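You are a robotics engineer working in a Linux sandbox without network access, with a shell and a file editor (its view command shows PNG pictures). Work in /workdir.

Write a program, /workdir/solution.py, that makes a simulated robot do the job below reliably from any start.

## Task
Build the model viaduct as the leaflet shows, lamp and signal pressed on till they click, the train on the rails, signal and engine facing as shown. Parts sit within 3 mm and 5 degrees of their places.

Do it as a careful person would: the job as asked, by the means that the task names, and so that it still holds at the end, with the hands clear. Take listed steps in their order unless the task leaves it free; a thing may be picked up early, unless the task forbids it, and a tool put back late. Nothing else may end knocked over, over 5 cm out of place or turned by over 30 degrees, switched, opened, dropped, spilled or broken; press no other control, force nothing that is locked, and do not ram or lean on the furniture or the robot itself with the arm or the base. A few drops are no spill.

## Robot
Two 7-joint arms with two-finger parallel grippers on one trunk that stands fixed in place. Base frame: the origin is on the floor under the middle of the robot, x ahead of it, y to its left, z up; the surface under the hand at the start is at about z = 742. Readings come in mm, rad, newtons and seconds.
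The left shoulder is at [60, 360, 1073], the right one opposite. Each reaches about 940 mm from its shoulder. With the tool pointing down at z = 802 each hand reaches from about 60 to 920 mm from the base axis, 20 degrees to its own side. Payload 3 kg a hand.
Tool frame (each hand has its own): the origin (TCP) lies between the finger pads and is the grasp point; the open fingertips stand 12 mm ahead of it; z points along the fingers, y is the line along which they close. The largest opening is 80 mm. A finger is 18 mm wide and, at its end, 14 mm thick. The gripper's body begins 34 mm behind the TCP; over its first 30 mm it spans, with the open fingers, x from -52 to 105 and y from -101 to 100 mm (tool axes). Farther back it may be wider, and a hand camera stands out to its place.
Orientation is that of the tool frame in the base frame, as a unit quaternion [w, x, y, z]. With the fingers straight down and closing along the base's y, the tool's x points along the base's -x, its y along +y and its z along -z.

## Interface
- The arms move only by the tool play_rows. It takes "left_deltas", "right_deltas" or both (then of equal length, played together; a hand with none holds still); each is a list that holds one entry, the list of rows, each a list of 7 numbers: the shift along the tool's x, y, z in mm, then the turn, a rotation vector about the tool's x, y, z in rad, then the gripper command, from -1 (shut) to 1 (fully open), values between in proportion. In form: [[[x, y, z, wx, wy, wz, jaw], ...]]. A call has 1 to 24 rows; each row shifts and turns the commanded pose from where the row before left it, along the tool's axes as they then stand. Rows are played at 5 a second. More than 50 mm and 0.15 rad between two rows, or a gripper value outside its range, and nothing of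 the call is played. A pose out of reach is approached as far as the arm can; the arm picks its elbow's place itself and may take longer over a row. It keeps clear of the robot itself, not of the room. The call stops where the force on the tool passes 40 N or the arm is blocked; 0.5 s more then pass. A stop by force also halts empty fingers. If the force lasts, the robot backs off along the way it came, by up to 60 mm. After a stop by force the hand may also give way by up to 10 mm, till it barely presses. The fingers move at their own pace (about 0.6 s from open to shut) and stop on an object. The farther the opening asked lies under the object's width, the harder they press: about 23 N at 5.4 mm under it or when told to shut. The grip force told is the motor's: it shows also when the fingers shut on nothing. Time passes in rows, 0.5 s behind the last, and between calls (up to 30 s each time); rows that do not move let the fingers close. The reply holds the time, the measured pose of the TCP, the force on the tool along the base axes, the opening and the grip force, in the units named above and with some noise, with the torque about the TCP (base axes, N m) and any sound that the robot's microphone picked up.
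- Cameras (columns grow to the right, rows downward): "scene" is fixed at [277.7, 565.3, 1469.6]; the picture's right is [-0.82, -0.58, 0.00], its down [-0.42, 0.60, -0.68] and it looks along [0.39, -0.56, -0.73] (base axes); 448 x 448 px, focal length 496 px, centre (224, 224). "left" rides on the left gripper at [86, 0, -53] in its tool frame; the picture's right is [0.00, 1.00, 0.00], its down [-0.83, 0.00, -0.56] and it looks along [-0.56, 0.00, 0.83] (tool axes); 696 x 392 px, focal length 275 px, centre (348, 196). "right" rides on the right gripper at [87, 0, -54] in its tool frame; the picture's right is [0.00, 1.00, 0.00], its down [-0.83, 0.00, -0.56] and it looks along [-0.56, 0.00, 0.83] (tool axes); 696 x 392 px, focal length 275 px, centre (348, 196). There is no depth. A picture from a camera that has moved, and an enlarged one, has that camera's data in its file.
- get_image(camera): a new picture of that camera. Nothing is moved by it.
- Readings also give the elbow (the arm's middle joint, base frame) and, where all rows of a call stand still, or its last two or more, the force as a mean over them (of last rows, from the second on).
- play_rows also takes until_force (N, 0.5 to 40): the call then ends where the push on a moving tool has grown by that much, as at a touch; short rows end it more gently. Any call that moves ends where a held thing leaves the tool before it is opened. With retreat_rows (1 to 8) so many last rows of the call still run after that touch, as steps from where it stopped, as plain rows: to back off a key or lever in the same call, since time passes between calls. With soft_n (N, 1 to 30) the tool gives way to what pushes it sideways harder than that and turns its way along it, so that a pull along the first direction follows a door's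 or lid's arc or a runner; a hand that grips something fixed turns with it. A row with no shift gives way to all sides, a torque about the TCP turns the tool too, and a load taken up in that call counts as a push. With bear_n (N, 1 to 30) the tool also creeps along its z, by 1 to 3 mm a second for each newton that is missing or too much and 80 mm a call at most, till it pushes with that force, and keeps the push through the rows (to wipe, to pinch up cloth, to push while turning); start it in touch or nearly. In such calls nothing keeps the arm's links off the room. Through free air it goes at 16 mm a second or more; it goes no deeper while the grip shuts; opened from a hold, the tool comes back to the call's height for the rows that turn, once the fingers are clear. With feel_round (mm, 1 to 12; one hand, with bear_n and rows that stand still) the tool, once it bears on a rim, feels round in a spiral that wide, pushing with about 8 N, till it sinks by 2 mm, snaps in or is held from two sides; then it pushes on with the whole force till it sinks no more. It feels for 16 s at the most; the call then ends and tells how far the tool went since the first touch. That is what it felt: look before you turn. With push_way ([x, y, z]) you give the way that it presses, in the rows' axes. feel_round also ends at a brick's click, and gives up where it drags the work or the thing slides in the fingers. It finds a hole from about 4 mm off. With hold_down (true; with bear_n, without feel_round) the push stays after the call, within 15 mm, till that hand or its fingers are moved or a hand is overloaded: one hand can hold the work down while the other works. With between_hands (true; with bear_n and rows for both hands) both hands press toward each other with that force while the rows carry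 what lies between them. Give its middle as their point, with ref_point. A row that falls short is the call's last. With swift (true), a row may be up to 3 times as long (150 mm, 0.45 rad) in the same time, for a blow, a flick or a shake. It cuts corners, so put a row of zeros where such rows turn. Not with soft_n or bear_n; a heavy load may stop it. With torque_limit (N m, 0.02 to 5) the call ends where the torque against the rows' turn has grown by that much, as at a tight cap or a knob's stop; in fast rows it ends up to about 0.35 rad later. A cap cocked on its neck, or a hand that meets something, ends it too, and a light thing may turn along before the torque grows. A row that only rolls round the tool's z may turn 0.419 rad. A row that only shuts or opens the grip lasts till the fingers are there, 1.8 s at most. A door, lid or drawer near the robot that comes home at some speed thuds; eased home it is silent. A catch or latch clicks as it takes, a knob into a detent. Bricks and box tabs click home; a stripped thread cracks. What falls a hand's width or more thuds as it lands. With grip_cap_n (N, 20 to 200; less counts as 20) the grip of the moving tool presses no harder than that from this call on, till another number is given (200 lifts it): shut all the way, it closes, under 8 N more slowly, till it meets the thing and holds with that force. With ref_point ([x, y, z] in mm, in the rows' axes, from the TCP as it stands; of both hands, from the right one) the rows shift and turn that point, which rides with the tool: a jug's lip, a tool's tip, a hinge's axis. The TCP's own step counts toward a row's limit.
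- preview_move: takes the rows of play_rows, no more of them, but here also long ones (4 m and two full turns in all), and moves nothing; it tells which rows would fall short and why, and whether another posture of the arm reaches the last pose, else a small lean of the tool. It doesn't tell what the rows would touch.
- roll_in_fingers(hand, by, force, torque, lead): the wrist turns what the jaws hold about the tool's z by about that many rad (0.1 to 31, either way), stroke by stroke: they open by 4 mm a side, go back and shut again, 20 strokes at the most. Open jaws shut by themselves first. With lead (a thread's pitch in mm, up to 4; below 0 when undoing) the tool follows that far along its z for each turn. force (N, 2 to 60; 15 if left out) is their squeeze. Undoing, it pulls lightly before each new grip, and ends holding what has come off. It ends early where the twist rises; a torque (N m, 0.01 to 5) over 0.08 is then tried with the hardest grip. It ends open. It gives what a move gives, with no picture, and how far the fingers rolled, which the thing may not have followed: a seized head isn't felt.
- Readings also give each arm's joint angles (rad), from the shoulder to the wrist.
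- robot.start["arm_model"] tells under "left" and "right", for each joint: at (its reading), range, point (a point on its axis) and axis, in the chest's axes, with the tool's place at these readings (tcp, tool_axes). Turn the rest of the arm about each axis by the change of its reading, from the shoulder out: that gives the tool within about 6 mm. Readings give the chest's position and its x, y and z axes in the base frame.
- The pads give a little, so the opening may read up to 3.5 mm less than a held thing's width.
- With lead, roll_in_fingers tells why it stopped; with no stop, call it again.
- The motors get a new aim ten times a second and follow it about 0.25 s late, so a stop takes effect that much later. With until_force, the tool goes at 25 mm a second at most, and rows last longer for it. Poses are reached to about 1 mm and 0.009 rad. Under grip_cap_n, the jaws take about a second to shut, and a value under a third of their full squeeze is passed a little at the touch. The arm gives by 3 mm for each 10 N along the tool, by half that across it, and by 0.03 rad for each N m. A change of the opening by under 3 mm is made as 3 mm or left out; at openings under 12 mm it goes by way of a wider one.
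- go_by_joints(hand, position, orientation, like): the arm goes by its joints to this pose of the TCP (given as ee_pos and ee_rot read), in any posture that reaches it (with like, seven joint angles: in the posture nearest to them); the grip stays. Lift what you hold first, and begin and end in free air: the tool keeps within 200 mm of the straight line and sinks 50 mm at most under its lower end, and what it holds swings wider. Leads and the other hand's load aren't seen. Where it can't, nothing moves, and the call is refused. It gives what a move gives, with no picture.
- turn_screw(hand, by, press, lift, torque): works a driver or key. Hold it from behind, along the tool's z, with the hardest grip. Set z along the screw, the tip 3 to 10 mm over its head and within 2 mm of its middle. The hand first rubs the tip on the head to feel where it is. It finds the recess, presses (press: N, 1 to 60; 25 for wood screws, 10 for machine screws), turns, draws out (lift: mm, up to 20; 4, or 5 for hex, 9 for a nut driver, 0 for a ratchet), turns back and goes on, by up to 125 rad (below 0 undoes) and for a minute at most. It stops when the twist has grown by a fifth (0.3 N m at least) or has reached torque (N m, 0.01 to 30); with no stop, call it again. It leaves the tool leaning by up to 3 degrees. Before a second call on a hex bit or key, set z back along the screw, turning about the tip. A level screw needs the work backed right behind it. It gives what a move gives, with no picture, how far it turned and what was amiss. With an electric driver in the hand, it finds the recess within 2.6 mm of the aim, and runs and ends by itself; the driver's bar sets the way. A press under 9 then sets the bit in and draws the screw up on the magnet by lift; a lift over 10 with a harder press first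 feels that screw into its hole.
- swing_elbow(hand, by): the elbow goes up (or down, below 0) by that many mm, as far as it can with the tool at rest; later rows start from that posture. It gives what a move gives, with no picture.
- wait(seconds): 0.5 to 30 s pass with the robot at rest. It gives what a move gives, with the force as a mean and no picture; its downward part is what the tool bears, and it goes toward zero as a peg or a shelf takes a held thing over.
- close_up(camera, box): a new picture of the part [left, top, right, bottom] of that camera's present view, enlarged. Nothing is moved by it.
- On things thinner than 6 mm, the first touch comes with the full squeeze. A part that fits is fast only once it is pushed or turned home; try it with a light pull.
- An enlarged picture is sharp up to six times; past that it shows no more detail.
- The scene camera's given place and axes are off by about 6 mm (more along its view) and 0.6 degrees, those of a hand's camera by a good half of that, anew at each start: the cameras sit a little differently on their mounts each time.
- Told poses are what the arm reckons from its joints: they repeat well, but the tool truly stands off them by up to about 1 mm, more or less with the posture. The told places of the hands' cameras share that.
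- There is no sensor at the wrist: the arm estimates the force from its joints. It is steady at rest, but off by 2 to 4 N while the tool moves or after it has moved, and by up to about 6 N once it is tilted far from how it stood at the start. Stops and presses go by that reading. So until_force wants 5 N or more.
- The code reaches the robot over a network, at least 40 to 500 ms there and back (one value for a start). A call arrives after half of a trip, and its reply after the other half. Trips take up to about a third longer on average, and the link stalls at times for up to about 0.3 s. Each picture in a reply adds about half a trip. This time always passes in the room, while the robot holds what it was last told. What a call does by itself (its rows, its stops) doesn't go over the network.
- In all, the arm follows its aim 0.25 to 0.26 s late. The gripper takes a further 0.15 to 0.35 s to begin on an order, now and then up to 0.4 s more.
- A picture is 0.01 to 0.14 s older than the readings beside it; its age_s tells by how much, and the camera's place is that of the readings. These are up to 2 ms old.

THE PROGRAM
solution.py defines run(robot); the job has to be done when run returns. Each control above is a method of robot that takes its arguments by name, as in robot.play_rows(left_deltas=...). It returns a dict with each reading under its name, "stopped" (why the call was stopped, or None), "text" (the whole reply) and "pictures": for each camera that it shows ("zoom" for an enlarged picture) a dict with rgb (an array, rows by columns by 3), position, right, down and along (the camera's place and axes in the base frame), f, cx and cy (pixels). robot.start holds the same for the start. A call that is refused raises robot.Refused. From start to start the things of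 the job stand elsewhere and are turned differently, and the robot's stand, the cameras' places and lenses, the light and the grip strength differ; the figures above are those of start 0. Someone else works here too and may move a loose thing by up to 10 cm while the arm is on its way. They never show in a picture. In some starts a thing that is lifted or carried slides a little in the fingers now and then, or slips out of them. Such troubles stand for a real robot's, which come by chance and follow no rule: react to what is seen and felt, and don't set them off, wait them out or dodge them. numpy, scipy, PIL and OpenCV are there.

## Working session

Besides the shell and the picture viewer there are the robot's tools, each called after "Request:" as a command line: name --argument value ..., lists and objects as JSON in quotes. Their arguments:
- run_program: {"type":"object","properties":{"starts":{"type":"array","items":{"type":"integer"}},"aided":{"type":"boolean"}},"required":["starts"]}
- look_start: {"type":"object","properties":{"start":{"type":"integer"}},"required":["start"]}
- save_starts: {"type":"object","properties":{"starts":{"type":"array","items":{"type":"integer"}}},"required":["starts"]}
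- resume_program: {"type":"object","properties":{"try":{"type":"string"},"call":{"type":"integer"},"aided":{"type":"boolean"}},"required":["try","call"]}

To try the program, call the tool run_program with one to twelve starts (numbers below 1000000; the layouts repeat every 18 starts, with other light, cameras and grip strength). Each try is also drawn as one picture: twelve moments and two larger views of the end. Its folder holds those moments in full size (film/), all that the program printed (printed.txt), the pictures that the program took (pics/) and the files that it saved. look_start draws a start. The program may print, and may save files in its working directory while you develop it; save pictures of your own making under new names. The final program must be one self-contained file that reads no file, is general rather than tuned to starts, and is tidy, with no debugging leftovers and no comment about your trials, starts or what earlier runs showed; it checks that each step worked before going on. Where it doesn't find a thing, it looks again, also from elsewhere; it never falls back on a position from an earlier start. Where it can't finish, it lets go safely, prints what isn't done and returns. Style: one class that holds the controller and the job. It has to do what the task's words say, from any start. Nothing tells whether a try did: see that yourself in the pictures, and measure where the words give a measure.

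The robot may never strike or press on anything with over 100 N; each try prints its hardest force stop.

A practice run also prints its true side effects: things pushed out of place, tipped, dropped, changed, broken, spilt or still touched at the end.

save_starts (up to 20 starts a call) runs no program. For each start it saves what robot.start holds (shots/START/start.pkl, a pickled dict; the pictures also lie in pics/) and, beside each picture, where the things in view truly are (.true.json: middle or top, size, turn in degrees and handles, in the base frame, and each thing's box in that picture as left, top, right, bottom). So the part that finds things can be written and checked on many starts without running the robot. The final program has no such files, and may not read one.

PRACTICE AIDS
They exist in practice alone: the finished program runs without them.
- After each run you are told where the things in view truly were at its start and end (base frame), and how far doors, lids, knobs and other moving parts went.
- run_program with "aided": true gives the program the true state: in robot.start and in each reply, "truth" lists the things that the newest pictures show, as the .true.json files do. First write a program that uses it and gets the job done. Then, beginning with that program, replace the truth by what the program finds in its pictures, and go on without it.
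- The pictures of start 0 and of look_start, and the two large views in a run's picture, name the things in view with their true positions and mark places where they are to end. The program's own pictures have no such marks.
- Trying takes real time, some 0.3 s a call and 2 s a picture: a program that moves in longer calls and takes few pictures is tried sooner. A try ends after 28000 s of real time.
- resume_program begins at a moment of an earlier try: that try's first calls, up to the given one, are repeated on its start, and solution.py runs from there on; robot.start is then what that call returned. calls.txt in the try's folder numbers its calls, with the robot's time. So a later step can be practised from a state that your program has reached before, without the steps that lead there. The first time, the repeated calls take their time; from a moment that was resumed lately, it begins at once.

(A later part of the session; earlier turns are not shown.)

```bash
cd /workdir && sed -n 460,930p src/60_job.py
```

```text
    def measure_loose(self, hand, part):
        """Takes a close look at a part that lies about; tells by how many mm it was elsewhere than thought."""
        kind, others = part.kind, self.things([part])
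        view = self.look(hand, apply(part.frame, kind.corners))
        frame, sureness = settle_lengthwise([view], kind, part.frame, others, loose=3)
        note_fit('loose', view, kind, frame, sureness, part.frame) #D
        if sureness < SURE - 0.05 * min(2, self.times_fooled(kind, part.frame)):
            self.doubt(part)
            raise RuntimeError(f'the {kind.name} is not where it was')
        moved = farthest_apart(kind, frame, part.frame)
        part.frame = frame
        return moved

    def measure_load(self, hand, view):
        """Updates how the held part sits in the fingers, unless the picture hardly shows it."""
        load = self.load[hand]
        kind, thought = load.part.kind, view.tool @ load.offset
        if colour_match([view], kind, thought, self.things())[1] < 0.1:
            return

        def worth(fit):
            frame, sureness = fit
            climb = (frame @ inverse(load.offset))[2, 3] - view.tool[2, 3]
            return sureness - min(0.28, 0.03 * farthest_apart(kind, frame, thought)) - 0.12 * max(0, climb - 1)

        fits = [fit_in_hand(view, kind, view.tool @ pose(side * Y) @ load.offset, self.things(), reach)
                for side in (0, -1, 1) for reach in (0, 2.5, 7)]
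        if max(map(worth, fits)) < SURE - 0.05:
            guesses = (view.tool @ pose(slide * Z, turn(Y, swing)) @ load.offset for slide in (0, 9) for swing in range(-75, 76, 15))
            fits += [fit_in_hand(view, kind, guess, self.things(), 7) for guess in guesses]
        frame, sureness = max(fits, key=worth)
        note_fit('load', view, kind, frame, sureness, thought) #D
        if sureness < 0.4 * SURE:
            raise RuntimeError(f'the {kind.name} has shifted in the fingers')
        load.offset = inverse(view.tool) @ frame

    def measure_model(self, views, slot):
        """Updates the model's pose; gives the slot's pose as told by the parts next to it."""
        members = [(self.base.kind, pose())] + [(other.kind, other.place) for other in self.built() if other is not slot]
        others = self.things([self.base, *(other.part for other in self.built())])
        whole = assembly(members)
        for reaches in ((4,), (12, 4), (30, 10, 4)):
            frame = self.base.frame
            for reach in reaches:
                frame = slide_to_edges(views, whole, frame, others, level_moves(whole, reach), reach)
            frame, support, _ = snap_to_edges(views, whole, frame, others, stiffness_of((3, 3, 1.5), (0.3, 0.3, 2)), spreads=(1.2, 0.6))
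            if support > 0.45 + 0.05 * (len(reaches) - 1):
                break
        else:
            note_fit('model', views[-1], whole, frame, support, self.base.frame) #D
            raise RuntimeError('the model is not where it was')
        self.move_model(frame)
        near = [place[2, 3] + form.high[2] > slot.place[2, 3] - 25 for form, place in members]
        others += [(form, frame @ place) for (form, place), close in zip(members, near) if not close]
        supports = assembly([member for member, close in zip(members, near) if close])
        site, support, _ = snap_to_edges(views, supports, frame, others, stiffness_of((0.7, 0.7, 0.5), (0.3, 0.3, 0.5)), spreads=(0.6, 0.3, 0.2))
        note_fit('site', views[-1], supports, site, support, frame) #D
        return site @ slot.place

    # ------------------------------------------------------------ planning

    def cloud_at_turn(self, slot, part):
        """What will stand about the part when the slot's turn has come."""
        earlier = [other for other in self.slots[:slot.number] if not other.part]
        used = [other for other in self.parts if not other.slot and other.kind is not slot.kind
                and any(other.kind is step.kind for step in earlier)]
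        return np.vstack([self.cloud([part, *used]), *(apply(self.base.frame @ step.place, step.kind.skin) for step in earlier)])

    def free_spots(self, kind, cloud, aside=False):
        """Level spots, on the mat or before it, with much room about them, the best first: in the middle, or aside."""
        near, right, far, left = self.mat
        spots = [np.array([x, y, TABLE_Z - 2 * (x < near)]) for x in np.arange(near - 115, far - 40, 25) for y in range(-330, 331, 30)
                 if (abs(x - near) > kind.radius or kind.radius > 70) and right + 40 < y < left - 70 - kind.radius and 375 < x < 720]
        cloud = cloud[::5]

        def worth(spot):
            room = (np.linalg.norm(cloud[:, :2] - spot[:2], axis=1) - 0.9 * (cloud[:, 2] - TABLE_Z).clip(0, 80)).min()
            return min(room, 50 + kind.radius) - (0.3 if aside else 0.12) * np.hypot(spot[0] - 500, abs(spot[1]) - 250 * aside)

        chosen = []
        for spot in sorted(spots, key=worth, reverse=True):
            if all(np.linalg.norm(spot - other) > (50 if kind.name in POSTS else 90) for other in chosen):
                chosen.append(spot)
        return chosen[:14 if kind.name in POSTS else 6]

    def costs_at(self, kind, frame, grasps, cloud, seating=False):
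        return grasp_costs(list(self.arms.values()), kind, frame, grasps, cloud, seating)

    def take_costs(self, part, grasps, cloud):
        return self.costs_at(part.kind, part.frame, [SimpleNamespace(frame=grasp.taking, opening=grasp.opening) for grasp in grasps], cloud)

    def options(self, part, slot, grasps):
        """What each hand and grasp costs for taking the part, and for seating it either way round in the slot."""
        kind, later = part.kind, self.cloud_at_turn(slot, part)
        twins = kind.symmetry if kind.name != 'lamp' else [pose()]
        unfit = [seating_cost(kind, grasp) for grasp in grasps]
        seat = [1.5 * self.costs_at(kind, self.base.frame @ slot.place @ twin, grasps, later, True) + unfit for twin in twins]
        return SimpleNamespace(part=part, slot=slot, grasps=grasps, twins=twins, seat=np.array(seat), later=later,
                               take=self.take_costs(part, grasps, self.cloud([part])))

    def makeshift_grasps(self, part, slot):
        options = self.options(part, slot, part.kind.pinches())
        return best_for_each_move(part.kind, options.grasps, np.vstack([options.take, *options.seat]))

    def plan(self, options, spot=None, early=False):
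        """The best next move of a part toward its slot, by way of the spot if need be; an early move ends at the spot."""
        part, twins, leave = options.part, options.twins, options.seat.copy()
        unrest = 2 * max(0, self.mishaps[options.slot.number] - 1)
        own = [grasp.cost for grasp in options.grasps] + unrest * self.random.random(len(options.grasps))
        ends = [self.base.frame @ options.slot.place @ twin for twin in twins]
        if spot is not None:
            cloud = np.vstack([self.cloud([part]), options.later]) if early else self.cloud([part])
            stages = stages_at(spot, part.kind, part.frame, cloud)
            between = np.reshape([self.costs_at(part.kind, stage, options.grasps, cloud) for stage in stages], (-1, *options.take.shape))
            for _ in range(4):
                onward = (between + own + leave.min(0)).min((1, 2), keepdims=True)
                leave = np.concatenate([options.seat, between + REGRASP_COST + (onward.clip(0, 99) if early else onward)])
            ends += stages
        leave[:early * len(twins)] = np.inf
        total = leave + options.take + own
        end, hand, grasp = np.unravel_index(total.argmin(), total.shape)
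        return SimpleNamespace(cost=total.min(), part=part, slot=options.slot, early=early, hand=HANDS[hand], meeting=None,
                               grasp=options.grasps[grasp], end=ends[end], twin=twins[end] if end < len(twins) else None)

    def best_plan(self, parts, slot, early=False):
        """The cheapest next move of any of the parts toward the slot, with usual grasps if they will do; or None."""
        cheapest = partial(min, key=lambda plan: plan.cost)
        post = slot.kind.name in POSTS
        best, enough = SimpleNamespace(cost=np.inf), REGRASP_COST * (3.5 if post else 2.2)
        for makeshift in (False, True)[:1 if post else 2]:
            choices = [self.options(part, slot, grasps_of(part.kind, part.frame) + (self.makeshift_grasps(part, slot) if makeshift else []))
                       for part in parts]
            choices = [options for options in choices if np.isfinite(options.take.min())]
            best = cheapest([best, *(self.plan(options, early=early) for options in choices)])
            for options in choices if best.cost > REGRASP_COST + 5 else ():
                for spot in self.free_spots(slot.kind, np.vstack([self.cloud([options.part]), options.later]), early and not post):
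                    best = cheapest(best, self.plan(options, spot, early))
                    if best.cost < enough:
                        return best
            if best.cost < enough:
                break
        return best if np.isfinite(best.cost) else cheapest(filter(None, map(self.plan_hand_over, parts, repeat(slot))), default=None)

    def plan_hand_over(self, part, slot):
        """A move in which a part that can't be turned upright on the table is passed from one hand to the other."""
        kind, cloud = part.kind, self.cloud([part])
        if part.frame[2, 2] > 0.8 or kind.radius < 70:
            return None
        grasps = kind.pinches()
        own = np.array([grasp.cost for grasp in grasps])
        take = self.costs_at(kind, part.frame, grasps, cloud) + own
        takers = varied(grasps, posture_costs(kind, pose(TABLE_Z * Z), grasps) + own)
        pairs = [(cost + more - 4 * first.frame[:3, 2] @ second.frame[:3, 2], giver, first, second)
                 for giver in (0, 1) for cost, first in varied(grasps, take[giver]) for more, second in takers
                 if np.linalg.norm(first.frame[:3, 3] - second.frame[:3, 3]) > 60]
        pairs = (pair for pair in sorted(pairs, key=lambda pair: pair[0]) if hands_apart(*pair[2:], 20))
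        stages = [stage for spot in self.free_spots(kind, cloud) for stage in stages_at(spot, kind, part.frame, cloud) if stage[2, 2] > 0.9]
        for cost, giver, first, second in islice(pairs, 40):
            meeting = meeting_pose(self.arms.values(), kind, (first, second)[::1 - 2 * giver], cloud)
            leave = [self.costs_at(kind, stage, [second], cloud)[1 - giver, 0] for stage in stages] if meeting is not None else []
            if np.isfinite(min(leave, default=np.inf)):
                return SimpleNamespace(cost=cost, part=part, slot=slot, early=False, hand=HANDS[giver], grasp=first,
                                       meeting=meeting, second=second, end=stages[np.argmin(leave)], twin=None)
        return None

    def cheapest_take(self, part, cloud):
        grasps = grasps_of(part.kind, part.frame)
        return (self.take_costs(part, grasps, cloud) + [grasp.cost for grasp in grasps]).min()

    def last_slot_for(self, part):
        return [slot for slot in self.slots if slot.kind is part.kind and not slot.part][-1]

    def next_move(self, slot):
        """First any part that the growing model would shut in, else the slot's own part, else one that lies in its way."""
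        for part in self.loose():
            own = self.last_slot_for(part)
            if own.kind is not slot.kind and part.early_moves < 3 and np.linalg.norm(part.frame[:2, 3] - self.base.frame[:2, 3]) < 330:
                later = self.cheapest_take(part, self.cloud_at_turn(own, part))
                if later > 6 and self.cheapest_take(part, self.cloud([part])) < later - 2:
                    plan = self.best_plan([part], own, early=True)
                    if plan:
                        return plan
        parts, goal = self.loose(slot.kind), self.base.frame @ slot.place
        for part in self.loose():
            if gap_between(slot.kind, goal, apply(part.frame, part.kind.skin), 3) < 3:
                plan = self.best_plan([part], slot if part.kind is slot.kind else self.last_slot_for(part), part.kind is not slot.kind)
                if plan:
                    return plan
                self.doubt(part)
                raise RuntimeError(f'the {part.kind.name} is in the way')
        plan = self.best_plan(parts, slot)
        neighbours = sorted((np.linalg.norm(other.frame[:2, 3] - spot) - other.kind.radius, i) for part in parts
                            for spot in (part.frame[:2, 3], (480, 0)) for i, other in enumerate(self.loose()) if other is not part)
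        for distance, i in neighbours:
            if plan is None and distance < 130 and self.loose()[i].early_moves < 3:
                plan = self.best_plan([self.loose()[i]], self.last_slot_for(self.loose()[i]), early=True)
        if plan is None:
            for part in parts:
                self.doubt(part)
            raise RuntimeError(f'there is no way to take the {slot.kind.name} to its place')
        return plan

    # ------------------------------------------------------------ handling

    def take(self, plan):
        """Goes over the part, looks again, and grips it; gives the plan as it then stands."""
        part = plan.part
        for _ in range(4):
            note_plan(plan) #D
            hand, grasp = plan.hand, plan.grasp
            if abs(self.opening[hand] - grasp.opening) > 1:
                self.set_jaws(hand, grasp.opening)
            self.go(hand, shifted(part.frame @ grasp.taking, 50 * way_off(part.frame @ grasp.taking)))
            if self.measure_loose(hand, part) < 5:
                break
            plan = self.best_plan([part], plan.slot, plan.early)
            if plan is None:
                raise RuntimeError(f'the {part.kind.name} cannot be taken where it now lies')
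        else:
            raise RuntimeError(f'the {part.kind.name} does not keep still')
        target = part.frame @ grasp.taking
        self.move(hand, shifted(target, 35 * way_off(target)))
        if not self.feel_toward(hand, target, 7, 5, slack=2):
            raise RuntimeError(f'the fingers met something on their way to the {part.kind.name}')
        self.load[hand] = self.grip(hand, part, grasp, target)
        part.frame = None
        return plan

    def grip(self, hand, part, grasp, target):
        """Shuts the fingers at a grasp's pose; gives the load that they then hold."""
        self.set_jaws(hand, 0)
        if abs(self.gap(hand) + 1 - grasp.width) > 3.5:
            self.phantoms.append((part.kind, apply(target @ inverse(grasp.taking), part.kind.centre)))
            raise RuntimeError(f'the fingers missed the {part.kind.name}')
        off_centre = twist_between(pose(), inverse(self.tool(hand)) @ target) * (1, 0, 1, 0, 1, 0)
        return SimpleNamespace(part=part, width=grasp.width, opening=grasp.opening,
                               offset=twisted(inverse(grasp.frame), off_centre, np.zeros(3)))

    def look_at_load(self, hand, around=()):
        """Measures the held part; gives the picture, in which that part now counts as blocking the view."""
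        load = self.load[hand]
        view = self.look(hand, np.vstack([apply(self.tool(hand) @ load.offset, load.part.kind.corners), *around]))
        self.measure_load(hand, view)
        view.blockers.append((load.part.kind, view.tool @ load.offset))
        return view

    def release(self, hand):
        self.set_jaws(hand, self.load[hand].opening)
        load = self.load.pop(hand)
        load.part.frame = self.tool(hand) @ load.offset
        self.back_off(hand)

    def set_down(self, hand, frame):
        """Leaves the held part on the table."""
        load = self.load[hand]
        self.go(hand, shifted(frame @ inverse(load.offset), 25 * Z))
        self.look_at_load(hand)
        target = frame @ inverse(load.offset)
        if angle_between(target, self.aim[hand]) > 12:
            raise RuntimeError(f'the {load.part.kind.name} has swung round in the fingers')
        self.move(hand, shifted(target, 9 * Z))
        self.feel_toward(hand, shifted(target, -7 * Z), 5, 1.5, slack=10)
        wide = min(80, load.opening + 24)
        if crowding(target, wide, self.cloud()) < 2 and height_over_table(fingers(wide), target) > 2:
            load.opening = wide
        self.release(hand)
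        load.part.frame = shifted(load.part.frame, (frame[2, 3] - load.part.frame[2, 3]) * Z)

    def hand_over(self, plan):
        """Passes the held part to the other hand."""
        giver, taker = plan.hand, other_hand(plan.hand)
        load = self.load[giver]
        self.go(giver, plan.meeting @ inverse(load.offset))
        self.look_at_load(giver)
        target = self.tool(giver) @ load.offset @ plan.second.frame
        self.set_jaws(taker, plan.second.opening)
        self.travel(taker, target @ pose(-60 * Z))
        self.move(taker, target)
        taken = self.grip(taker, load.part, plan.second, target)
        self.set_jaws(giver, load.opening)
        self.load = {taker: taken}
        self.play(giver, line(self.aim[giver], self.aim[giver] @ pose(-60 * Z), 10))

    def line_up(self, hand, slot, twin, views, height):
        """Brings the held part to a height just over its slot; gives the poses of the part and the tool that seat it."""
        load = self.load[hand]
        goal = self.base.frame @ slot.place @ twin
        for _ in range(4):
            target = shifted(goal @ inverse(load.offset), height * Z)
            if angle_between(target, self.aim[hand]) > 6:
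                self.rise(hand, 20)
                self.go(hand, shifted(target, 12 * Z))
            self.move(hand, shifted(target, max(0, self.aim[hand][2, 3] - target[2, 3] - 8) * Z), target)
            view = self.look_at_load(hand, [apply(goal, slot.kind.corners) + spread for spread in 25 * np.r_[[X, Y, -X, -Y, -Z]]])
            held = view.tool @ load.offset
            goal = self.measure_model([*views, view], slot) @ twin
            if slot.kind.name == 'lamp':
                goal = upright_like(goal, held)
            miss = apply(shifted(goal, height * Z), slot.kind.corners) - apply(held, slot.kind.corners)
            note('miss', np.abs(miss).max(0)) #D
            if np.linalg.norm(miss * (1, 1, 0.5), axis=1).max() < 2.5:
                return goal, goal @ inverse(held) @ self.aim[hand]
        raise RuntimeError(f'the {slot.kind.name} will not line up')

    def seat(self, hand, slot, target, height):
        """Lowers the held part into its slot from a height at which it is clear of the model; tells whether it went in."""
        self.move(hand, shifted(target, (height - 1.5) * Z))
        if slot.kind.name in POSTS:
            return self.press_on(hand, target)
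        return self.feel_toward(hand, shifted(target, -2.5 * Z), 7, 1.5, slack=4.5)

    def build_in(self, hand, slot, twin):
        """Carries the held part to its slot, seats it and lets go."""
        load, cloud = self.load[hand], self.cloud()
        goal = self.base.frame @ slot.place @ twin
        height = next((rise for rise in range(11, 60, 2) if gap_between(slot.kind, shifted(goal, rise * Z), cloud, 4) >= 4), 60)
        over = shifted(goal @ inverse(load.offset), (height + 18) * Z)
        beside = [shifted(over, side * 55 * over[:3, 1]) for side in (1, -1)]
        beside.sort(key=lambda tool: np.linalg.norm(tool[:2, 3] - (60, 360 * SIDE[hand])))
        self.go(hand, next((tool for tool in beside if self.way_to(hand, tool, 10)), over))
        views = [self.look_at_load(hand, [apply(goal, 1.5 * slot.kind.corners) - 40 * Z])]
        self.go(hand, shifted(self.measure_model(views, slot) @ twin @ inverse(load.offset), (height + 12) * Z))
        for _ in range(3):
            goal, target = self.line_up(hand, slot, twin, views, height)
            if self.seat(hand, slot, target, height):
                load.part.pressed = slot.kind.name in POSTS
                self.release(hand)
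                return self.check_built_in(hand, slot, load.part, goal)
            self.rise(hand, height)
        raise RuntimeError(f'the {slot.kind.name} does not go in')

    def press_on(self, hand, target):
        """Presses a post that has found its stud harder and harder; tells whether it clicked home.

        The studs stand outside the deck's supports, so the push is kept leaning toward the model's middle.
        """
        self.clicked = False
        if not self.feel_toward(hand, shifted(target, -3 * Z), 6, 1.2, slack=8.5):
            return False
        inward = -self.base.frame[:3, 1]
        touch, start, lean = self.tool(hand)[:3, 3], self.aim[hand], np.zeros(3)
        for depth in range(4, 30, 3):
            if self.clicked or np.linalg.norm(self.reading[hand + '_force']) > 33:
                break
            lean += 0.7 * (touch + 0.4 * inward - self.tool(hand)[:3, 3]) * (1, 1, 0) + 0.4 * inward
            lean *= min(1, 0.4 * depth / np.linalg.norm(lean))
            self.feel_toward(hand, shifted(start, lean - depth * Z), 25, 1.2)
            note('press', depth, lean, (self.tool(hand)[:3, 3] - touch) @ self.base.frame[:3, :3]) #D
        self.play(hand, line(self.aim[hand], at_height(start, self.tool(hand)[2, 3] - 0.5), 4))
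        note('pressed', self.clicked, self.tool(hand)[2, 3] - target[2, 3]) #D
        return self.clicked

    def check_built_in(self, hand, slot, part, goal):
        view = self.look(hand, apply(goal, 1.6 * slot.kind.corners - 0.6 * slot.kind.centre))
        if self.seated([view], part, slot, goal) < VERY_SURE:
            self.lose(part)
            raise RuntimeError(f'the {slot.kind.name} does not sit right')
        self.enter(part, slot)

    # ------------------------------------------------------------ the job

    def advance(self, slot):
        """Moves a part into the slot, or a stage nearer to it."""
        goal = self.base.frame @ slot.place
        for part in self.loose(slot.kind):
            if sits_at(part.kind, part.frame, goal) and part.pressed == (part.kind.name in POSTS):
                return self.enter(part, slot)
            if part.pressed and np.linalg.norm(part.frame[:3, 3] - goal[:3, 3]) < 6:
                raise RuntimeError(f'the {part.kind.name} has clicked on askew')
        self.inspected = False
        plan = self.take(self.next_move(slot))
        plan.part.early_moves += plan.early
        self.rise(plan.hand, 25)
        if plan.meeting is not None:
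            self.hand_over(plan)
            self.set_down(other_hand(plan.hand), plan.end)
        elif plan.twin is None:
            self.set_down(plan.hand, plan.end)
        else:
            self.build_in(plan.hand, slot, plan.twin)

    def inspect(self):
        """Looks the model over from both ends."""
        for end in (-70, 70):
            point = apply(self.base.frame, (end, 0, 125))
            hand = 'left' if point[1] > self.base.frame[1, 3] else 'right'
            self.review(self.views_from(hand, [(point, heading, 25, 210) for heading in (-35, 35)], 1.9))
        self.inspected = True

    def put_away(self, hand):
        """Gets rid of the held part on a free spot: lying as it can rest if possible, else just as it hangs."""
        load = self.load[hand]
        kind, cloud, jaws = load.part.kind, self.cloud(), fingers(load.opening)
        grasp, spots = SimpleNamespace(frame=inverse(load.offset), opening=load.opening), self.free_spots(kind, cloud)
        stages = [stage for spot in spots for stage in stages_at(spot, kind, self.tool(hand) @ load.offset, cloud)]
        costs = [grasp_costs([self.arms[hand]], kind, stage, [grasp], cloud)[0, 0] for stage in stages]
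        targets = [stages[i] @ grasp.frame for i in np.argsort(costs)[:12] if np.isfinite(costs[i])]
        for spot, heading in product(spots, (0, 45, -45, 90, -90)):
            tool = pose(spot, turn(Z, heading) @ turn(Y, 180))
            targets.append(shifted(tool, -min(height_over_table(kind, tool @ load.offset), height_over_table(jaws, tool)) * Z))
        target = next((target for target in targets if self.way_to(hand, shifted(target, 12 * Z))), targets[0])
        self.go(hand, shifted(target, 45 * Z))
        spare = min(height_over_table(form, target) for form in (HAND_BODY, jaws))
        self.feel_toward(hand, shifted(target, -min(spare, 20) * Z), 6, 3)
        self.release(hand)
        self.lose(load.part)

    def withdraw(self):
        """Frees the hands from whatever they touch or hold."""
        for hand in HANDS:
            if hand not in self.load and self.opening[hand] == 0:
                self.set_jaws(hand, min(80, self.gap(hand) + 9))
            if hand in self.load:
                self.rise(hand, 25)
                self.put_away(hand)
            elif self.aim[hand][2, 3] < TABLE_Z + 200:
                self.back_off(hand)

    def recover(self, spot, swing):
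        """Clears up after a mishap at a spot, and looks how things stand now."""
        self.withdraw()
        if all(part.last_seen is None for part in self.lost()):
            self.look_around(spot, swing)

    def build(self):
        """Works on the first empty slot till there is none; after a mishap it clears up and looks again first."""
        spot = None
        for _ in range(90):
            number = next((slot.number for slot in self.slots if not slot.part), len(self.slots))
            swing = 25 * self.mishaps[number] - 25
            try:
                note_state(self) if spot is None else 0 #D
                if spot is not None:
                    self.recover(spot, swing)
                    spot = None
                elif number in (len(self.slots) - len(TRAIN), len(self.slots)) and not self.inspected:
                    self.inspect()
                elif number == len(self.slots):
                    return
                elif any(part.kind is self.slots[number].kind or part.last_seen is not None for part in self.lost()):
                    self.look_for_lost(swing)
                else:
                    self.advance(self.slots[number])
            except (RuntimeError, self.robot.Refused) as mishap:
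                note('MISHAP', mishap) #D
                self.mishaps[number] += 1
                spot = min((self.tool(hand)[:3, 3] for hand in HANDS), key=lambda position: position[2])
                if self.mishaps[number] > 7:
                    raise
        raise RuntimeError('the work gets no further')

    def run(self):
        try:
            self.survey()
            self.build()
        except (RuntimeError, self.robot.Refused) as mishap:
            missing = ', '.join(slot.kind.name for slot in self.slots if not slot.part)
            print(f'Gave up: {mishap}. Not built in: {missing or "nothing, but the last check is not done"}.')
        for step in (self.withdraw, self.withdraw, *(partial(self.park, hand) for hand in HANDS)):
            try:
                step()
            except (RuntimeError, self.robot.Refused) as mishap:
                print(f'Could not clear the hands away: {mishap}.')


def run(robot):
    ViaductBuilder(robot).run()
```

```bash
cd /workdir && cat src/20_kit.py
```

```text
# ---------------------------------------------------------------- the kit
# Each part's origin is the middle of its underside; x runs along the viaduct and z up.

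def base_solids():
    solids = [block(270, 120, (0, 7), 'black'), box((-18, 18), (-60, 60), (7, 8.2), 'water')]
    for side in (-1, 1):
        xs = sorted((18 * side, 135 * side))
        pockets = [(35 * side, 0, 24.8, 40.8), (107 * side, 0, 28.8, 40.8)] + [(-70, -44, 30.8, 20.8)] * (side < 0)
        solids.append(box(xs, (-60, 60), (7, 10), 'earth', 'cream'))
        solids += plate(xs, (-60, 60), (10, 16), pockets, 'earth', 'grass')
    return solids


def pier_solids():
    return [block(24, 40, (0, 4.8), 'stone', chamfer=(1.2, 0)), block(19.8, 35.8, (4.8, 50), 'brick'),
            block(28, 44, (50, 54), 'stone', 'cream'), *plate((-14, 14), (-22, 22), (54, 59), [(0, 0, 20.8, 36.8)], 'stone')]


def abutment_solids():
    return [block(28, 40, (0, 4.6), 'stone', chamfer=(1.2, 0)), block(23.8, 35.8, (4.6, 50), 'brick'),
            box((-16, 14), (-22, 22), (50, 54), 'stone', 'cream'),
            *plate((-16, 14), (-22, 22), (54, 59), [(-6.9, 0, 11, 36.8)], 'stone'),
            block(13, 35.9, (59, 90), 'brick', at=(5.45, 0)), block(13, 35.9, (90, 94), 'stone', at=(5.45, 0), chamfer=(0, 1.2))]


def hut_solids():
    roof = [(x, y, z) for x in (-15.4, 15.4) for y, z in ((-10.8, 22.2), (10.8, 22.2), (0, 31.1))]
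    return [block(30, 20, (0, 6), 'earth', chamfer=(1, 0)), block(29.6, 19.9, (6, 22.2), 'wall'),
            block(5.4, 20.1, (6, 19), 'door'), solid(roof, 'wall', 'slate')]


def arch_solids():
    solids = [*plate((-34.55, 34.55), (-18, 18), (34.1, 40), [(0, 0, 17.6, 17.6)], 'red')]
    vault = [(25 * np.cos(a), 5 + 25 * np.sin(a)) for a in np.radians(np.linspace(0, 180, 9))]
    for (x0, z0), (x1, z1) in zip(vault, vault[1:]):
        solids.append(solid([(x, y, z) for y in (-17.9, 17.9) for x, low in ((x0, z0), (x1, z1)) for z in (low, 34.1)], 'brick'))
    for side in (-1, 1):
        solids.append(block(9.5, 36, (0, 4.9), 'stone', at=(29.75 * side, 0), chamfer=(1.2, 0)))
        solids.append(block(9.5, 35.8, (4.9, 34.1), 'brick', at=(29.75 * side, 0)))
    return solids


def deck_solids():
    pockets = [(0, 0, 200.8, 25), (0, 21.5, 170.8, 8.6), (0, -21.5, 170.8, 8.6)]
    return [*(block(16, 16, (0, 5), 'stone', at=(x, 0), chamfer=(1.2, 0)) for x in (-70, 0, 70)),
            block(242, 58.2, (5, 11), 'stone', 'cream'), *plate((-121, 121), (-29.1, 29.1), (11, 15), pockets, 'stone'),
            *(lathe([(2.5, 15), (2.5, 20.3), (1.4, 22)], 'brass', (x, 21.5), 12) for x in (-103, 103))]


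def track_solids():
    return [block(200, 24.2, (0, 9), 'ballast', chamfer=(1.2, 0)),
            *(block(200, 2.1, (9, 11.5), 'black', 'steel', at=(0, y)) for y in (-8.1, 8.1))]


def parapet_solids():
    return [block(170, 7.9, (0, 16.4), 'brick', chamfer=(1, 0)), block(170, 8.2, (16.4, 18.4), 'stone')]


def post_foot(paint):
    return [solid(lathe([(7.5, 0), (7.5, 8)], paint).points @ turn(Z, 22.5), paint), lathe([(7.5, 8), (7.5, 13), (2.9, 16)], paint)]


def lamp_solids():
    return [*post_foot('dark green'), lathe([(2.45, 16), (2, 38)], 'dark green'),
            lathe([(2.6, 38), (4.7, 45)], 'glass'), lathe([(5.2, 45), (0.8, 49)], 'dark green')]


def signal_solids():
    return [*post_foot('white'), lathe([(2.45, 16), (2, 51.5)], 'white'), lathe([(2.6, 51.5), (0.3, 55.5)], 'black'),
            *(box(xs, (-3.2, -2), (43.6, 48.2), paint) for xs, paint in (((-15, -12), 'scarlet'), ((-12, -9.6), 'white'), ((-9.6, 2.6), 'scarlet')))]


def wheels(xs):
    return [solid([(x + 6 * np.cos(a), y + side, 6 + 6 * np.sin(a)) for a in np.radians(range(0, 360, 30)) for side in (-1.2, 1.2)], 'black')
            for x in xs for y in (-7.5, 7.5)]


def wagon_solids():
    return [block(43.8, 23.9, (9.2, 12.6), 'black'), block(44.2, 23.9, (12.6, 26.4), 'yellow', 'load'), *wheels((-11, 11)),
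            *(block(1, 22.2, (6.3, 12.5), 'scarlet', at=(x, 0)) for x in (-21.8, 21.8))]


def engine_solids():
    roof = [(x, side * y, z) for x in (-25.9, -8.9) for side in (-1, 1) for y, z in ((12.4, 36.3), (6.5, 38.7))]
    return [block(52.6, 24, (10.8, 13.6), 'black'), block(30, 12.6, (4, 10.8), 'black'), *wheels((-13, 13)),
            box((-24.7, -9.9), (-12.3, 12.3), (13.6, 36.3), 'green'), solid(roof, 'black'),
            box((-9.9, 14), (-12, 12), (13.6, 23.9), 'green'), lathe([(7.6, -9.9), (7.6, 18)], 'green', (0, 23.2), 12, True),
            lathe([(7.6, 18), (7.6, 24.7)], 'black', (0, 23.2), 12, True),
            lathe([(3.8, 29), (3.8, 33.2), (1.9, 35.2)], 'brass', (4, 0)), lathe([(2.2, 29), (2.9, 39)], 'black', (21.2, 0)),
            *(block(0.7, 22.1, (7.8, 13.5), 'scarlet', at=(x, 0)) for x in (-26.65, 26.65))]


def resting_poses(form, symmetry):
    """The ways a shape can lie on a flat top, each as a pose with the shape's centre over the origin."""
    hulls = [ConvexHull(s.points) for s in form.solids]
    mass_centre = np.average([h.points.mean(0) for h in hulls], axis=0, weights=[h.volume for h in hulls])
    facets = ConvexHull(form.corners).equations
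    heights = -(facets[:, :3] @ mass_centre + facets[:, 3])
    downs = []
    for down in (-Z, X, -X, Y, -Y, Z):
        for _ in range(20):
            down = facets[np.argmax(facets[:, :3] @ down / heights), :3]
        sole = form.corners[form.corners @ down > (form.corners @ down).max() - 0.3]
        steady = np.ptp(sole, axis=0).max() > 0.25 * np.ptp(form.corners @ down)
        if steady and all(down @ twin[:3, :3] @ other < 0.95 for other in downs for twin in symmetry):
            downs.append(down)
    return [lowered(form, down) for down in downs]


def leaning_poses(form, symmetry):
    """Poses in which a shape stands on one of its edges, as it does when it leans on something."""
    downs = []
    for axis, angle in product((X, Y, Z), np.arange(0, 360, 22.5)):
        down = turn(axis, angle) @ np.roll(axis, 1)
        low = np.ptp(form.corners @ down) < 105
        if low and angle % 90 and all(down @ twin[:3, :3] @ other < 0.98 for other in downs for twin in symmetry):
            downs.append(down)
    return [lowered(form, down) for down in downs]


def lowered(form, down):
    """The pose in which one of a shape's directions points down, with its centre over the origin and its lowest point at zero."""
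    rotation = Rotation.align_vectors([-Z], [down])[0].as_matrix()
    middle = rotation @ form.centre
    return pose((-middle[0], -middle[1], -(form.corners @ rotation[2]).min()), rotation)


def make_kind(name, solids, fold=1, spacing=4.0):
    """A kind of part: its shape, the turns about z that leave it looking the same, and its ways to lie."""
    kind = shape(solids, spacing)
    kind.name = name
    kind.symmetry = [pose(rotation=turn(Z, 360 * i / fold)) for i in range(fold)]
    kind.rests = resting_poses(kind, kind.symmetry)
    kind.leanings = leaning_poses(kind, kind.symmetry)
    kind.pinches = cache(partial(pinches_of, kind))
    return kind


def make_kit():
    kinds = [make_kind('base', base_solids(), spacing=5),
             make_kind('abutment', abutment_solids()), make_kind('pier', pier_solids(), 2),
             make_kind('hut', hut_solids(), 2, 3), make_kind('arch', arch_solids(), 2),
             make_kind('deck', deck_solids()), make_kind('track', track_solids(), 2),
             make_kind('parapet', parapet_solids(), 2), make_kind('lamp', lamp_solids(), 8, 2.5),
             make_kind('signal', signal_solids(), spacing=2.5), make_kind('wagon', wagon_solids(), 2, 3),
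             make_kind('engine', engine_solids(), spacing=3)]
    return {kind.name: kind for kind in kinds}


# The leaflet's steps in their order: the part, its place on the base, and its turn about z there.
STEPS = [('abutment', (-107, 0, 10), 180), ('abutment', (107, 0, 10), 0), ('pier', (-35, 0, 10), 0), ('pier', (35, 0, 10), 0),
         ('hut', (-70, -44, 10), 0), ('arch', (-70, 0, 64), 0), ('arch', (70, 0, 64), 0), ('arch', (0, 0, 64), 0),
         ('deck', (0, 0, 99), 0), ('track', (0, 0, 110), 0), ('parapet', (0, 21.5, 109), 0), ('parapet', (0, -21.5, 109), 0),
         ('lamp', (-103, 21.5, 114), 0), ('signal', (103, 21.5, 114), 0), ('wagon', (-36, 0, 119.6), 0), ('engine', (36, 0, 119.6), 0)]
POSTS = ('lamp', 'signal')
TRAIN = ('wagon', 'engine')


# ---------------------------------------------------------------- the hand, in the tool frame

def finger_solids(gap, grown=0.0):
    """Pad, slanting shank and root of both fingers."""
    sections = [(9, [(12, 0, 14.5), (-8, 0, 15.5)]), (10, [(-6, 8, 14.5), (-23, 17, 26.5)]),
                (10.5, [(-23, 10.5, 26.5), (-36, 10.5, 26.5)])]
    return [solid([(a * (half + grown), side * (gap / 2 + y), z + grown * (z > 0)) for a in (-1, 1)
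                   for z, inner, outer in levels for y in (inner - grown, outer + grown)], 'black')
            for side in (-1, 1) for half, levels in sections]


def hand_body_solids():
    """Palm, the box on its back, the camera on its stalk, and the wrist."""
    camera = [(75, -66), (92, -48), (113, -62), (97, -84), (30, -98), (30, -85)]
    return [solid([(a * x, b * y, z) for x, y, z in ((20, 101, -34), (32, 104, -102)) for a in (-1, 1) for b in (-1, 1)], 'white'),
            box((-52, -20), (-17, 17), (-84, -44), 'black'),
            solid([(x, y, z) for x, z in camera for y in (-16, 16)], 'black'),
            lathe([(52, -270), (50, -100)], 'white'), box((0, 80), (-80, 80), (-160, -110), 'white')]


@cache
def fingers(gap, grown=0.0):
    return body(finger_solids(gap, grown))


@cache
def hand_skin(gap):
    return np.vstack([shape(hand_body_solids(), 12).skin, shape(finger_solids(gap), 6).skin])


HAND_BODY = body(hand_body_solids())
LENS = np.array([86.0, 0.0, -53.0])
```

```bash
cd /workdir && cat d45.py && ls -d runs/* tries/* 2>/dev/null | tail -12; cat lg.sh; cat ed.py; cat debug.py; cat build.py
```

```text
import re,glob,collections,numpy as np
# contact heights at seating
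out=collections.defaultdict(list)
for f in sorted(glob.glob('runs/0[12][0-9]_*/log.txt')):
    if int(f[5:8])<19: continue
    L=open(f).read().split('\n')
    for i,l in enumerate(L):
        m=re.search(r'built v(\d+) (\w+) ([\d.]+)',l)
        if not m or m[2] in('lamp','signal'): continue
        seg=[]; j=i-1
        while j>0 and ' miss ' not in L[j] and i-j<9: seg.append(L[j]); j-=1
        if ' miss ' not in L[j]: continue
        seg=seg[::-1]; uf=[s for s in seg if "'until_force': 7" in s]
        if not uf: continue
        z=lambda s:float(re.search(r't=\d+ \[ *[-\d.]+ +[-\d.]+ +([-\d.]+)',s)[1]); ez=lambda s:float(re.search(r'err \[ *[-\d.]+ +[-\d.]+ +([-\d.]+)',s)[1])
        h=z(seg[0])-ez(seg[0]); Fz=float(re.search(r'F \[[^,]+,[^,]+, ([-\d.]+)',uf[-1])[1])
        out[m[2]].append((round(z(uf[-1])-h,1),Fz,len(uf),'stopped' in uf[-1],f[5:-8]+':'+m[1]))
for k,v in out.items():
    d=np.array([x[0] for x in v]); print(k,len(v),np.percentile(d,[0,10,50,90,100]),'stops',sum(x[3] for x in v)); print('    ',sorted(v,reverse=True)[:6])
runs/024_start37
runs/025_start37
runs/026_start37
runs/027_start37
runs/028_start37
runs/029_start30
runs/029_start37
runs/029_start40
runs/029_start44
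runs/029_start47
runs/029_start50
runs/029_start53
#!/bin/bash
# lg.sh run [from-call] [to-call]
awk -v a=${2:-0} -v b=${3:-99999} '{ if (match($0,/ c[0-9]+\]/)) c=substr($0,RSTART+2,RLENGTH-3)+0; if (c>=a && c<=b) print }' /workdir/runs/$1/log.txt | grep -v '^    ' | sed -E "s/\{'until_force': ([0-9.]+)\}/UF\1/; s/stopped in row ([0-9]+) \((left|right) hand\)/STOP\1/; s/: the force on the tool changed.*as[a-z ]*//; s/^\[[0-9]+s /[/; s/ +/ /g" | cut -c1-${W:-200}
import re
def sub(f,a,b,n=1):
    s=open(f).read(); assert s.count(a)>=1,(f,a); s=s.replace(a,b) if n==0 else s.replace(a,b,n); open(f,'w').write(s)
def redef(f,name,new):
    """replace a top-level function or a method by name"""
    s=open(f).read(); m=re.search(r'^( *)def '+name+r'\(',s,re.M); assert m,name; ind=m.group(1)
    e=re.compile(r'\n\n+(?= {0,%d}[^ \n])'%len(ind)).search(s,m.end()); end=e.start() if e else len(s)
    open(f,'w').write(s[:m.start()]+new.strip('\n')+(s[end:] if e else '\n'))
H,S,K,T,F,A,G,J=('src/'+n+'.py' for n in ('00_head','10_solids','20_kit','30_fit','35_find','40_arm','50_grasp','60_job'))
# ---- dev only
import pickle, time, traceback, resource
_SELF = [None]
_LOG = open('log.txt', 'w', buffering=1); _REC = []; _T0 = time.time(); _N = [0, 0]
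np.set_printoptions(legacy='1.25', suppress=True, precision=1, linewidth=200)
def _f(x):
    if isinstance(x, np.ndarray) and x.shape == (4, 4):
        return f'<{x[0,3]:.1f},{x[1,3]:.1f},{x[2,3]:.1f} yaw{np.degrees(np.arctan2(x[1,0],x[0,0])):.1f} tilt{np.degrees(np.arccos(np.clip(x[2,2],-1,1))):.1f}>'
    if isinstance(x, (float, np.floating)): return f'{x:.2f}'
    return str(x)
def note(*a): print(f'[{time.time()-_T0:.0f}s c{_N[1]}]', *map(_f, a), file=_LOG)
def note_play(self, hand, rows, options):
    r = self.reading; t = self.tool(hand); extra = [l for l in r['text'].split('\n') if l.strip() and 'joints allow' not in l and not l.startswith(('left_', 'right_', 'time', 'chest', 'truth')) and 'stops so far' not in l]
    note(' play', hand[0], len(rows), options or '', f"t={r['time']:.0f}", t[:3, 3], 'err', t[:3, 3] - self.aim[hand][:3, 3], angle_between(t, self.aim[hand]), 'F', r[hand + '_force'], 'gap', self.gap(hand), 'el', int(r[hand + '_elbow'][2]), (r['stopped'] or '')[:70], ' | '.join(l for l in extra if l not in (r['stopped'] or ''))[:300])
def note_view(self, hand, view, picture, gap):
    view.number = _N[0]; _N[0] += 1; _SELF[0] = self
    _REC.append(dict(what='view', n=view.number, call=_N[1], hand=hand, jpg=cv2.imencode('.png', picture['rgb'])[1], f=view.f, cx=picture['cx'], cy=picture['cy'], camera=view.camera, raw=np.allclose(self.mount_error[hand], np.eye(4)), tool=view.tool, gap=gap, truth=_TRUTH[0]))
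def note_fit(what, view, form, frame, sure, prior):
    name = getattr(form, 'name', 'asm'); d = apply(frame, form.centre) - apply(prior, form.centre)
    note(what, f'v{view.number}', name, float(sure), frame, 'd', d, np.degrees(rotation_between(prior, frame)))
    _REC.append(dict(what=what, n=view.number, name=name, members=[(m.name, p) for m, p in form.members], frame=frame, prior=prior, sure=sure, blockers=[(b.name, p) for b, p in view.blockers[1:]]))
def note_world(self):
    note('world', self.mat, [p.kind.name for p in self.parts if p.frame is None])
    _REC.append(dict(what='world', mat=self.mat, fixtures=self.fixtures, base=self.base.frame, parts=[(p.kind.name, p.frame) for p in self.parts]))
def note_plan(p):
    t = p.part.frame @ p.grasp.frame; e = p.end @ p.grasp.frame
    lean = lambda t: round(float(np.degrees(np.arccos(np.clip(-t[2, 2], -1, 1)))))
    note('PLAN', p.part.kind.name, p.hand, 'cost', p.cost, 'w', p.grasp.width, 'lean', lean(t), lean(e), 'from', p.part.frame, 'to', 'slot' if p.twin is not None else p.end)
def note_state(self):
    start = {k: v for k, v in self.robot.start.items() if k not in ('pictures', 'truth')}
    start['pictures'] = {c: {**p, 'rgb': p['rgb'].shape} for c, p in self.robot.start['pictures'].items()}
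    st = {k: getattr(self, k) for k in ('aim', 'opening', 'mount', 'mount_error', 'parked', 'mat', 'fixtures')}
    st.update(start=start, base=self.base.frame, parts=[(p.frame, p.slot and p.slot.number, p.last_seen, p.early_moves, p.pressed) for p in self.parts], reading={k: v for k, v in self.reading.items() if k not in ('pictures', 'truth')})
    _REC.append(dict(what='state', call=_N[1], blob=pickle.dumps(st))); note('state', resource.getrusage(resource.RUSAGE_SELF).ru_maxrss // 1024)
def _restore(robot):
    import base64, zlib
    st = pickle.loads(zlib.decompress(base64.b64decode(_STATE[1]))); _N[1] = _STATE[0]
    robot.start = st.pop('start')
    for p in robot.start['pictures'].values(): p['rgb'] = np.zeros(p['rgb'], np.uint8)
    self = ViaductBuilder(robot); self.base.frame = st.pop('base')
    for p, (frame, slot, seen, early, *more) in zip(self.parts, st.pop('parts')):
        p.frame, p.last_seen, p.early_moves = frame, seen, early; p.pressed = bool(more and more[0])
        if slot is not None: p.slot = self.slots[slot]; p.slot.part = p
    vars(self).update(st); self.survey = lambda: None
    self.run()
_STATE = None
_TRUTH = [None]
class _Robot:
    def __init__(s, r): s._r = r; s.start = r.start; s.Refused = r.Refused
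    def __getattr__(s, name):
        def call(**k):
            _N[1] += 1; out = getattr(s._r, name)(**k); _TRUTH[0] = out.get('truth'); return out
        return call
_run = run
def run(robot):
    try: (_restore if _STATE else _run)(_Robot(robot))
    except Exception:
        note(traceback.format_exc()); print('CRASH', traceback.format_exc()[-300:])
    finally:
        for r in _REC:
            if r.get('raw'): r['camera'] = r['camera'] @ _SELF[0].mount_error[r['hand']]
        note('rss', resource.getrusage(resource.RUSAGE_SELF).ru_maxrss // 1024, 'cpu', time.process_time())
        pickle.dump(_REC, open('rec.pkl', 'wb'))
import glob,sys,re
parts=[open(f).read().rstrip('\n') for f in sorted(glob.glob('/workdir/src/*.py'))]
s='\n\n\n'.join(parts)+'\n'
if 'final' in sys.argv: s=''.join(l for l in s.splitlines(True) if not l.rstrip().endswith('#D'))
else: s+='\n\n'+open('/workdir/debug.py').read()
if 'resume' in sys.argv:
    import pickle,zlib,base64
    R=pickle.load(open(glob.glob(f'/workdir/runs/{sys.argv[2]}/rec.pkl')[0],'rb')); r=[r for r in R if r['what']=='state' and r['call']<=int(sys.argv[3])][-1]
    s=s.replace('_STATE = None',f"_STATE = ({r['call']}, {base64.b64encode(zlib.compress(r['blob']))!r})"); print('resume at call',r['call'])
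if 'survey' in sys.argv: s+='\nViaductBuilder.build = lambda self: note_state(self)\n'
compile(s,'solution.py','exec'); open('/workdir/solution.py','w').write(s); print(len(s.splitlines()),'lines')
```

```bash
cd /workdir && cat src/30_fit.py
```

```text
# ---------------------------------------------------------------- fitting a shape to pictures

def project(view, points):
    """Pixel (array) coordinates of the points, and their depth."""
    local = (points - view.camera[:3, 3]) @ view.camera[:3, :3]
    depth = np.maximum(local[..., 2], 1e-3)
    return local[..., :2] / depth[..., None] * view.f + view.centre, depth


def in_picture(view, pixels, margin=0):
    size = np.array(view.image.shape[1::-1]) - 1
    return ((pixels > margin) & (pixels < size - margin)).all(-1)


def log_light(rgb):
    return np.log(rgb.astype(np.float32) + 25)


def lookup(image, pixels):
    grid = pixels.reshape(len(pixels), -1, 2).astype(np.float32)
    values = cv2.remap(image, grid, None, cv2.INTER_LINEAR, borderMode=cv2.BORDER_REPLICATE)
    return values.reshape(pixels.shape[:-1] + image.shape[2:])


def unblocked(view, points, bodies):
    """Which points the view sees past the given (shape, pose) pairs and past the hand's own parts."""
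    eye = view.camera[:3, 3]
    free = np.ones(len(points), bool)
    rays = unit(points - eye)
    for form, frame in [*bodies, *view.blockers]:
        middle = apply(frame, form.centre) - eye
        near = free & (np.linalg.norm(np.cross(rays, middle), axis=1) < form.radius)
        if near.any():
            back = inverse(frame)
            free[near] = ~hidden(form.planes, apply(back, points[near]), apply(back, eye))
    return free


def trace_edges(view, form, frame, others, reach, width):
    """Looks across each visible edge piece, 'reach' mm to both sides, for colour steps 'width' mm wide.

    Gives per piece its step strength at evenly spaced offsets, and how a move of the shape shifts it.
    """
    edges = form.edges
    points = apply(frame, edges.points)
    half = edges.half @ frame[:3, :3].T
    ray = unit(points - view.camera[:3, 3])
    facing = np.einsum('nkj,nj->nk', edges.normals, ray @ frame[:3, :3]) < 0
    weight = np.where(facing.all(1), edges.crisp, facing.any(1))
    across = np.cross(half, ray)
    weight = weight * np.minimum(np.linalg.norm(across, axis=1), 2.0)
    pixels, depth = project(view, points)
    keep = np.flatnonzero((weight > 0.1) & in_picture(view, pixels, 4) & (depth > 20))
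    keep = keep[unblocked(view, points[keep], [*((member, frame @ place) for member, place in form.members), *others])]
    if len(keep) == 0:
        return None
    points, half, across, pixels = points[keep], half[keep], unit(across[keep]), pixels[keep]
    pixel_size = np.median(depth[keep]) / view.f
    step = max(0.7 * pixel_size, width / 3)
    wide = max(2, round(width / step))
    count = max(4, round(reach / step))
    offsets = np.arange(-count - wide, count + wide + 1) * step
    along = (project(view, points + half)[0] - pixels)[:, None, None]
    sideways = (project(view, points + across)[0] - pixels)[:, None, None]
    grid = pixels[:, None, None] + offsets[:, None, None] * sideways + np.linspace(-1, 1, 7)[:, None] * along
    profile = log_light(lookup(view.image, grid)).mean(2)
    kernel = np.sin(np.linspace(-np.pi, np.pi, 2 * wide + 3))[1:-1]
    change = ndimage.correlate1d(profile, kernel / kernel.clip(0).sum(), axis=1)[:, wide:-wide]
    brighter = change.mean(2, keepdims=True)
    strength = np.sqrt(brighter[..., 0] ** 2 + 3 * ((change - brighter) ** 2).sum(2))
    lever = points - apply(frame, form.centre)
    return SimpleNamespace(strength=strength, offsets=offsets[wide:-wide], step=step, weight=weight[keep],
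                           jacobian=np.hstack([across, np.cross(lever, across)]), index=keep, pixels=pixels)


def trace_all(views, form, frame, others, reach, width):
    traces = [trace_edges(view, form, frame, others, reach, width) for view in views]
    return [trace for trace in traces if trace is not None]


def nearest_steps(trace, expected, spread):
    """Per edge piece the offset of the best colour step near the expected one, and how far to trust it."""
    s = trace.strength
    peak = (s[:, 1:-1] >= s[:, :-2]) & (s[:, 1:-1] > s[:, 2:])
    bend = np.minimum(s[:, :-2] - 2 * s[:, 1:-1] + s[:, 2:], -1e-6)
    where = trace.offsets[1:-1] + trace.step * (0.5 * (s[:, :-2] - s[:, 2:]) / bend).clip(-0.5, 0.5)
    clear = s[:, 1:-1] ** 2 / (s[:, 1:-1] ** 2 + 0.07 ** 2)
    nearness = 1 / (1 + ((where - expected[:, None]) / spread) ** 2) ** 2
    best = (peak * clear * nearness * s[:, 1:-1] ** 0.3).argmax(1)
    rows = np.arange(len(s))
    return where[rows, best], (peak * clear * nearness)[rows, best]


def slide_to_edges(views, form, frame, others, moves, reach):
    """Tries all combinations of the moves (twists at their largest) and keeps the one that suits the edges best."""
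    traces = trace_all(views, form, frame, others, 1.6 * reach, max(0.6, reach / 5))
    if not traces:
        return frame
    twists = np.array(list(product(np.linspace(-1, 1, 15), repeat=len(moves)))) @ moves
    score = 0
    for trace in traces:
        clear = trace.strength / (trace.strength + 0.12)
        clear -= clear.mean(1, keepdims=True)
        column = np.rint((twists @ trace.jacobian.T - trace.offsets[0]) / trace.step).astype(int)
        score = score + clear[np.arange(len(clear)), column.clip(0, clear.shape[1] - 1)] @ trace.weight
    return twisted(frame, twists[np.argmax(score)], apply(frame, form.centre))


def share_found(form, traces, found):
    """The share of the edges that were found; those of each direction count, so that a few long lines won't do."""
    weight = np.concatenate([trace.weight for trace in traces])
    direction = np.abs(form.edges.half[np.concatenate([trace.index for trace in traces])]).argmax(1)
    amount = np.bincount(direction, weight)
    share = (np.bincount(direction, weight * found) + 2 * np.average(found, weights=weight)) / (amount + 2)
    return np.exp(np.average(np.log(share + 0.01), weights=amount ** 0.35))


def snap_to_edges(views, form, frame, others, stiffness, prior=None, spreads=(1.0, 0.5, 0.25)):
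    """Least squares fit of the pose to the edges; 'stiffness' (6 x 6) ties it to the prior pose.

    Gives the pose, the share of the edges that were found, and the information matrix of the fit.
    """
    prior = frame if prior is None else prior
    support, information = 0.0, np.zeros((6, 6))
    for spread in spreads:
        traces = trace_all(views, form, frame, others, 3 * spread, 0.6 * spread)
        if not traces:
            break
        centre = apply(frame, form.centre)
        drift = np.r_[centre - apply(prior, form.centre), rotation_between(prior, frame)]
        twist = np.zeros(6)
        for _ in range(5):
            information, pull, found = np.zeros((6, 6)), np.zeros(6), []
            for trace in traces:
                noise = max(spread, 1.2 * trace.step)
                where, trust = nearest_steps(trace, trace.jacobian @ twist, noise)
                weighted = trace.jacobian.T * (trust * trace.weight) / (4 * noise ** 2)
                information += weighted @ trace.jacobian
                pull += weighted @ where
                found.append(np.minimum(1, 2.5 * trust))
            twist = np.linalg.solve(information + stiffness, pull - stiffness @ drift)
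        frame = twisted(frame, twist, centre)
        support = share_found(form, traces, np.concatenate(found))
    return frame, support, information


def stiffness_of(shifts, degrees, axes=np.eye(3)):
    """Inverse covariance of a pose known to within the given shifts and turns along the given axes."""
    both = np.kron(np.eye(2), axes)
    return both @ np.diag(np.r_[shifts, np.radians(degrees)] ** -2.0) @ both.T


def sureness_of(support, colour, showing=1.0):
    """How sure a fit is, 0 to 1, from the share of its edges that were found, its colours, and how much of it shows."""
    return support ** 2 * colour ** 0.5 * min(1.0, 0.4 + showing)


def fit_in_hand(view, kind, frame, others, reach):
    """Fits a part that may have slid or swung between the pads by 'reach' mm; gives its pose and how sure that is."""
    axes = view.tool[:3, :3]
    if reach:
        swing = min(reach / kind.radius, 0.3) * axes[:, 1]
        lever = apply(frame, kind.centre) - view.tool[:3, 3]
        moves = np.array([np.r_[reach * axes[:, 0], 0, 0, 0], np.r_[reach * axes[:, 2], 0, 0, 0], np.r_[np.cross(swing, lever), swing]])
        frame = slide_to_edges([view], kind, frame, others, moves, reach)
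    stiffness = stiffness_of((3, 1, 3) if reach else (1.5, 1, 0.4), (1, 4, 1), axes)
    if kind.name in POSTS:
        spin = np.r_[0, 0, 0, frame[:3, 2]]
        stiffness = np.linalg.inv(np.linalg.inv(stiffness) + np.radians(3) ** 2 * np.outer(spin, spin))
    frame, support, _ = snap_to_edges([view], kind, frame, others, stiffness)
    return frame, sureness_of(support, *colour_match([view], kind, frame, others))
```

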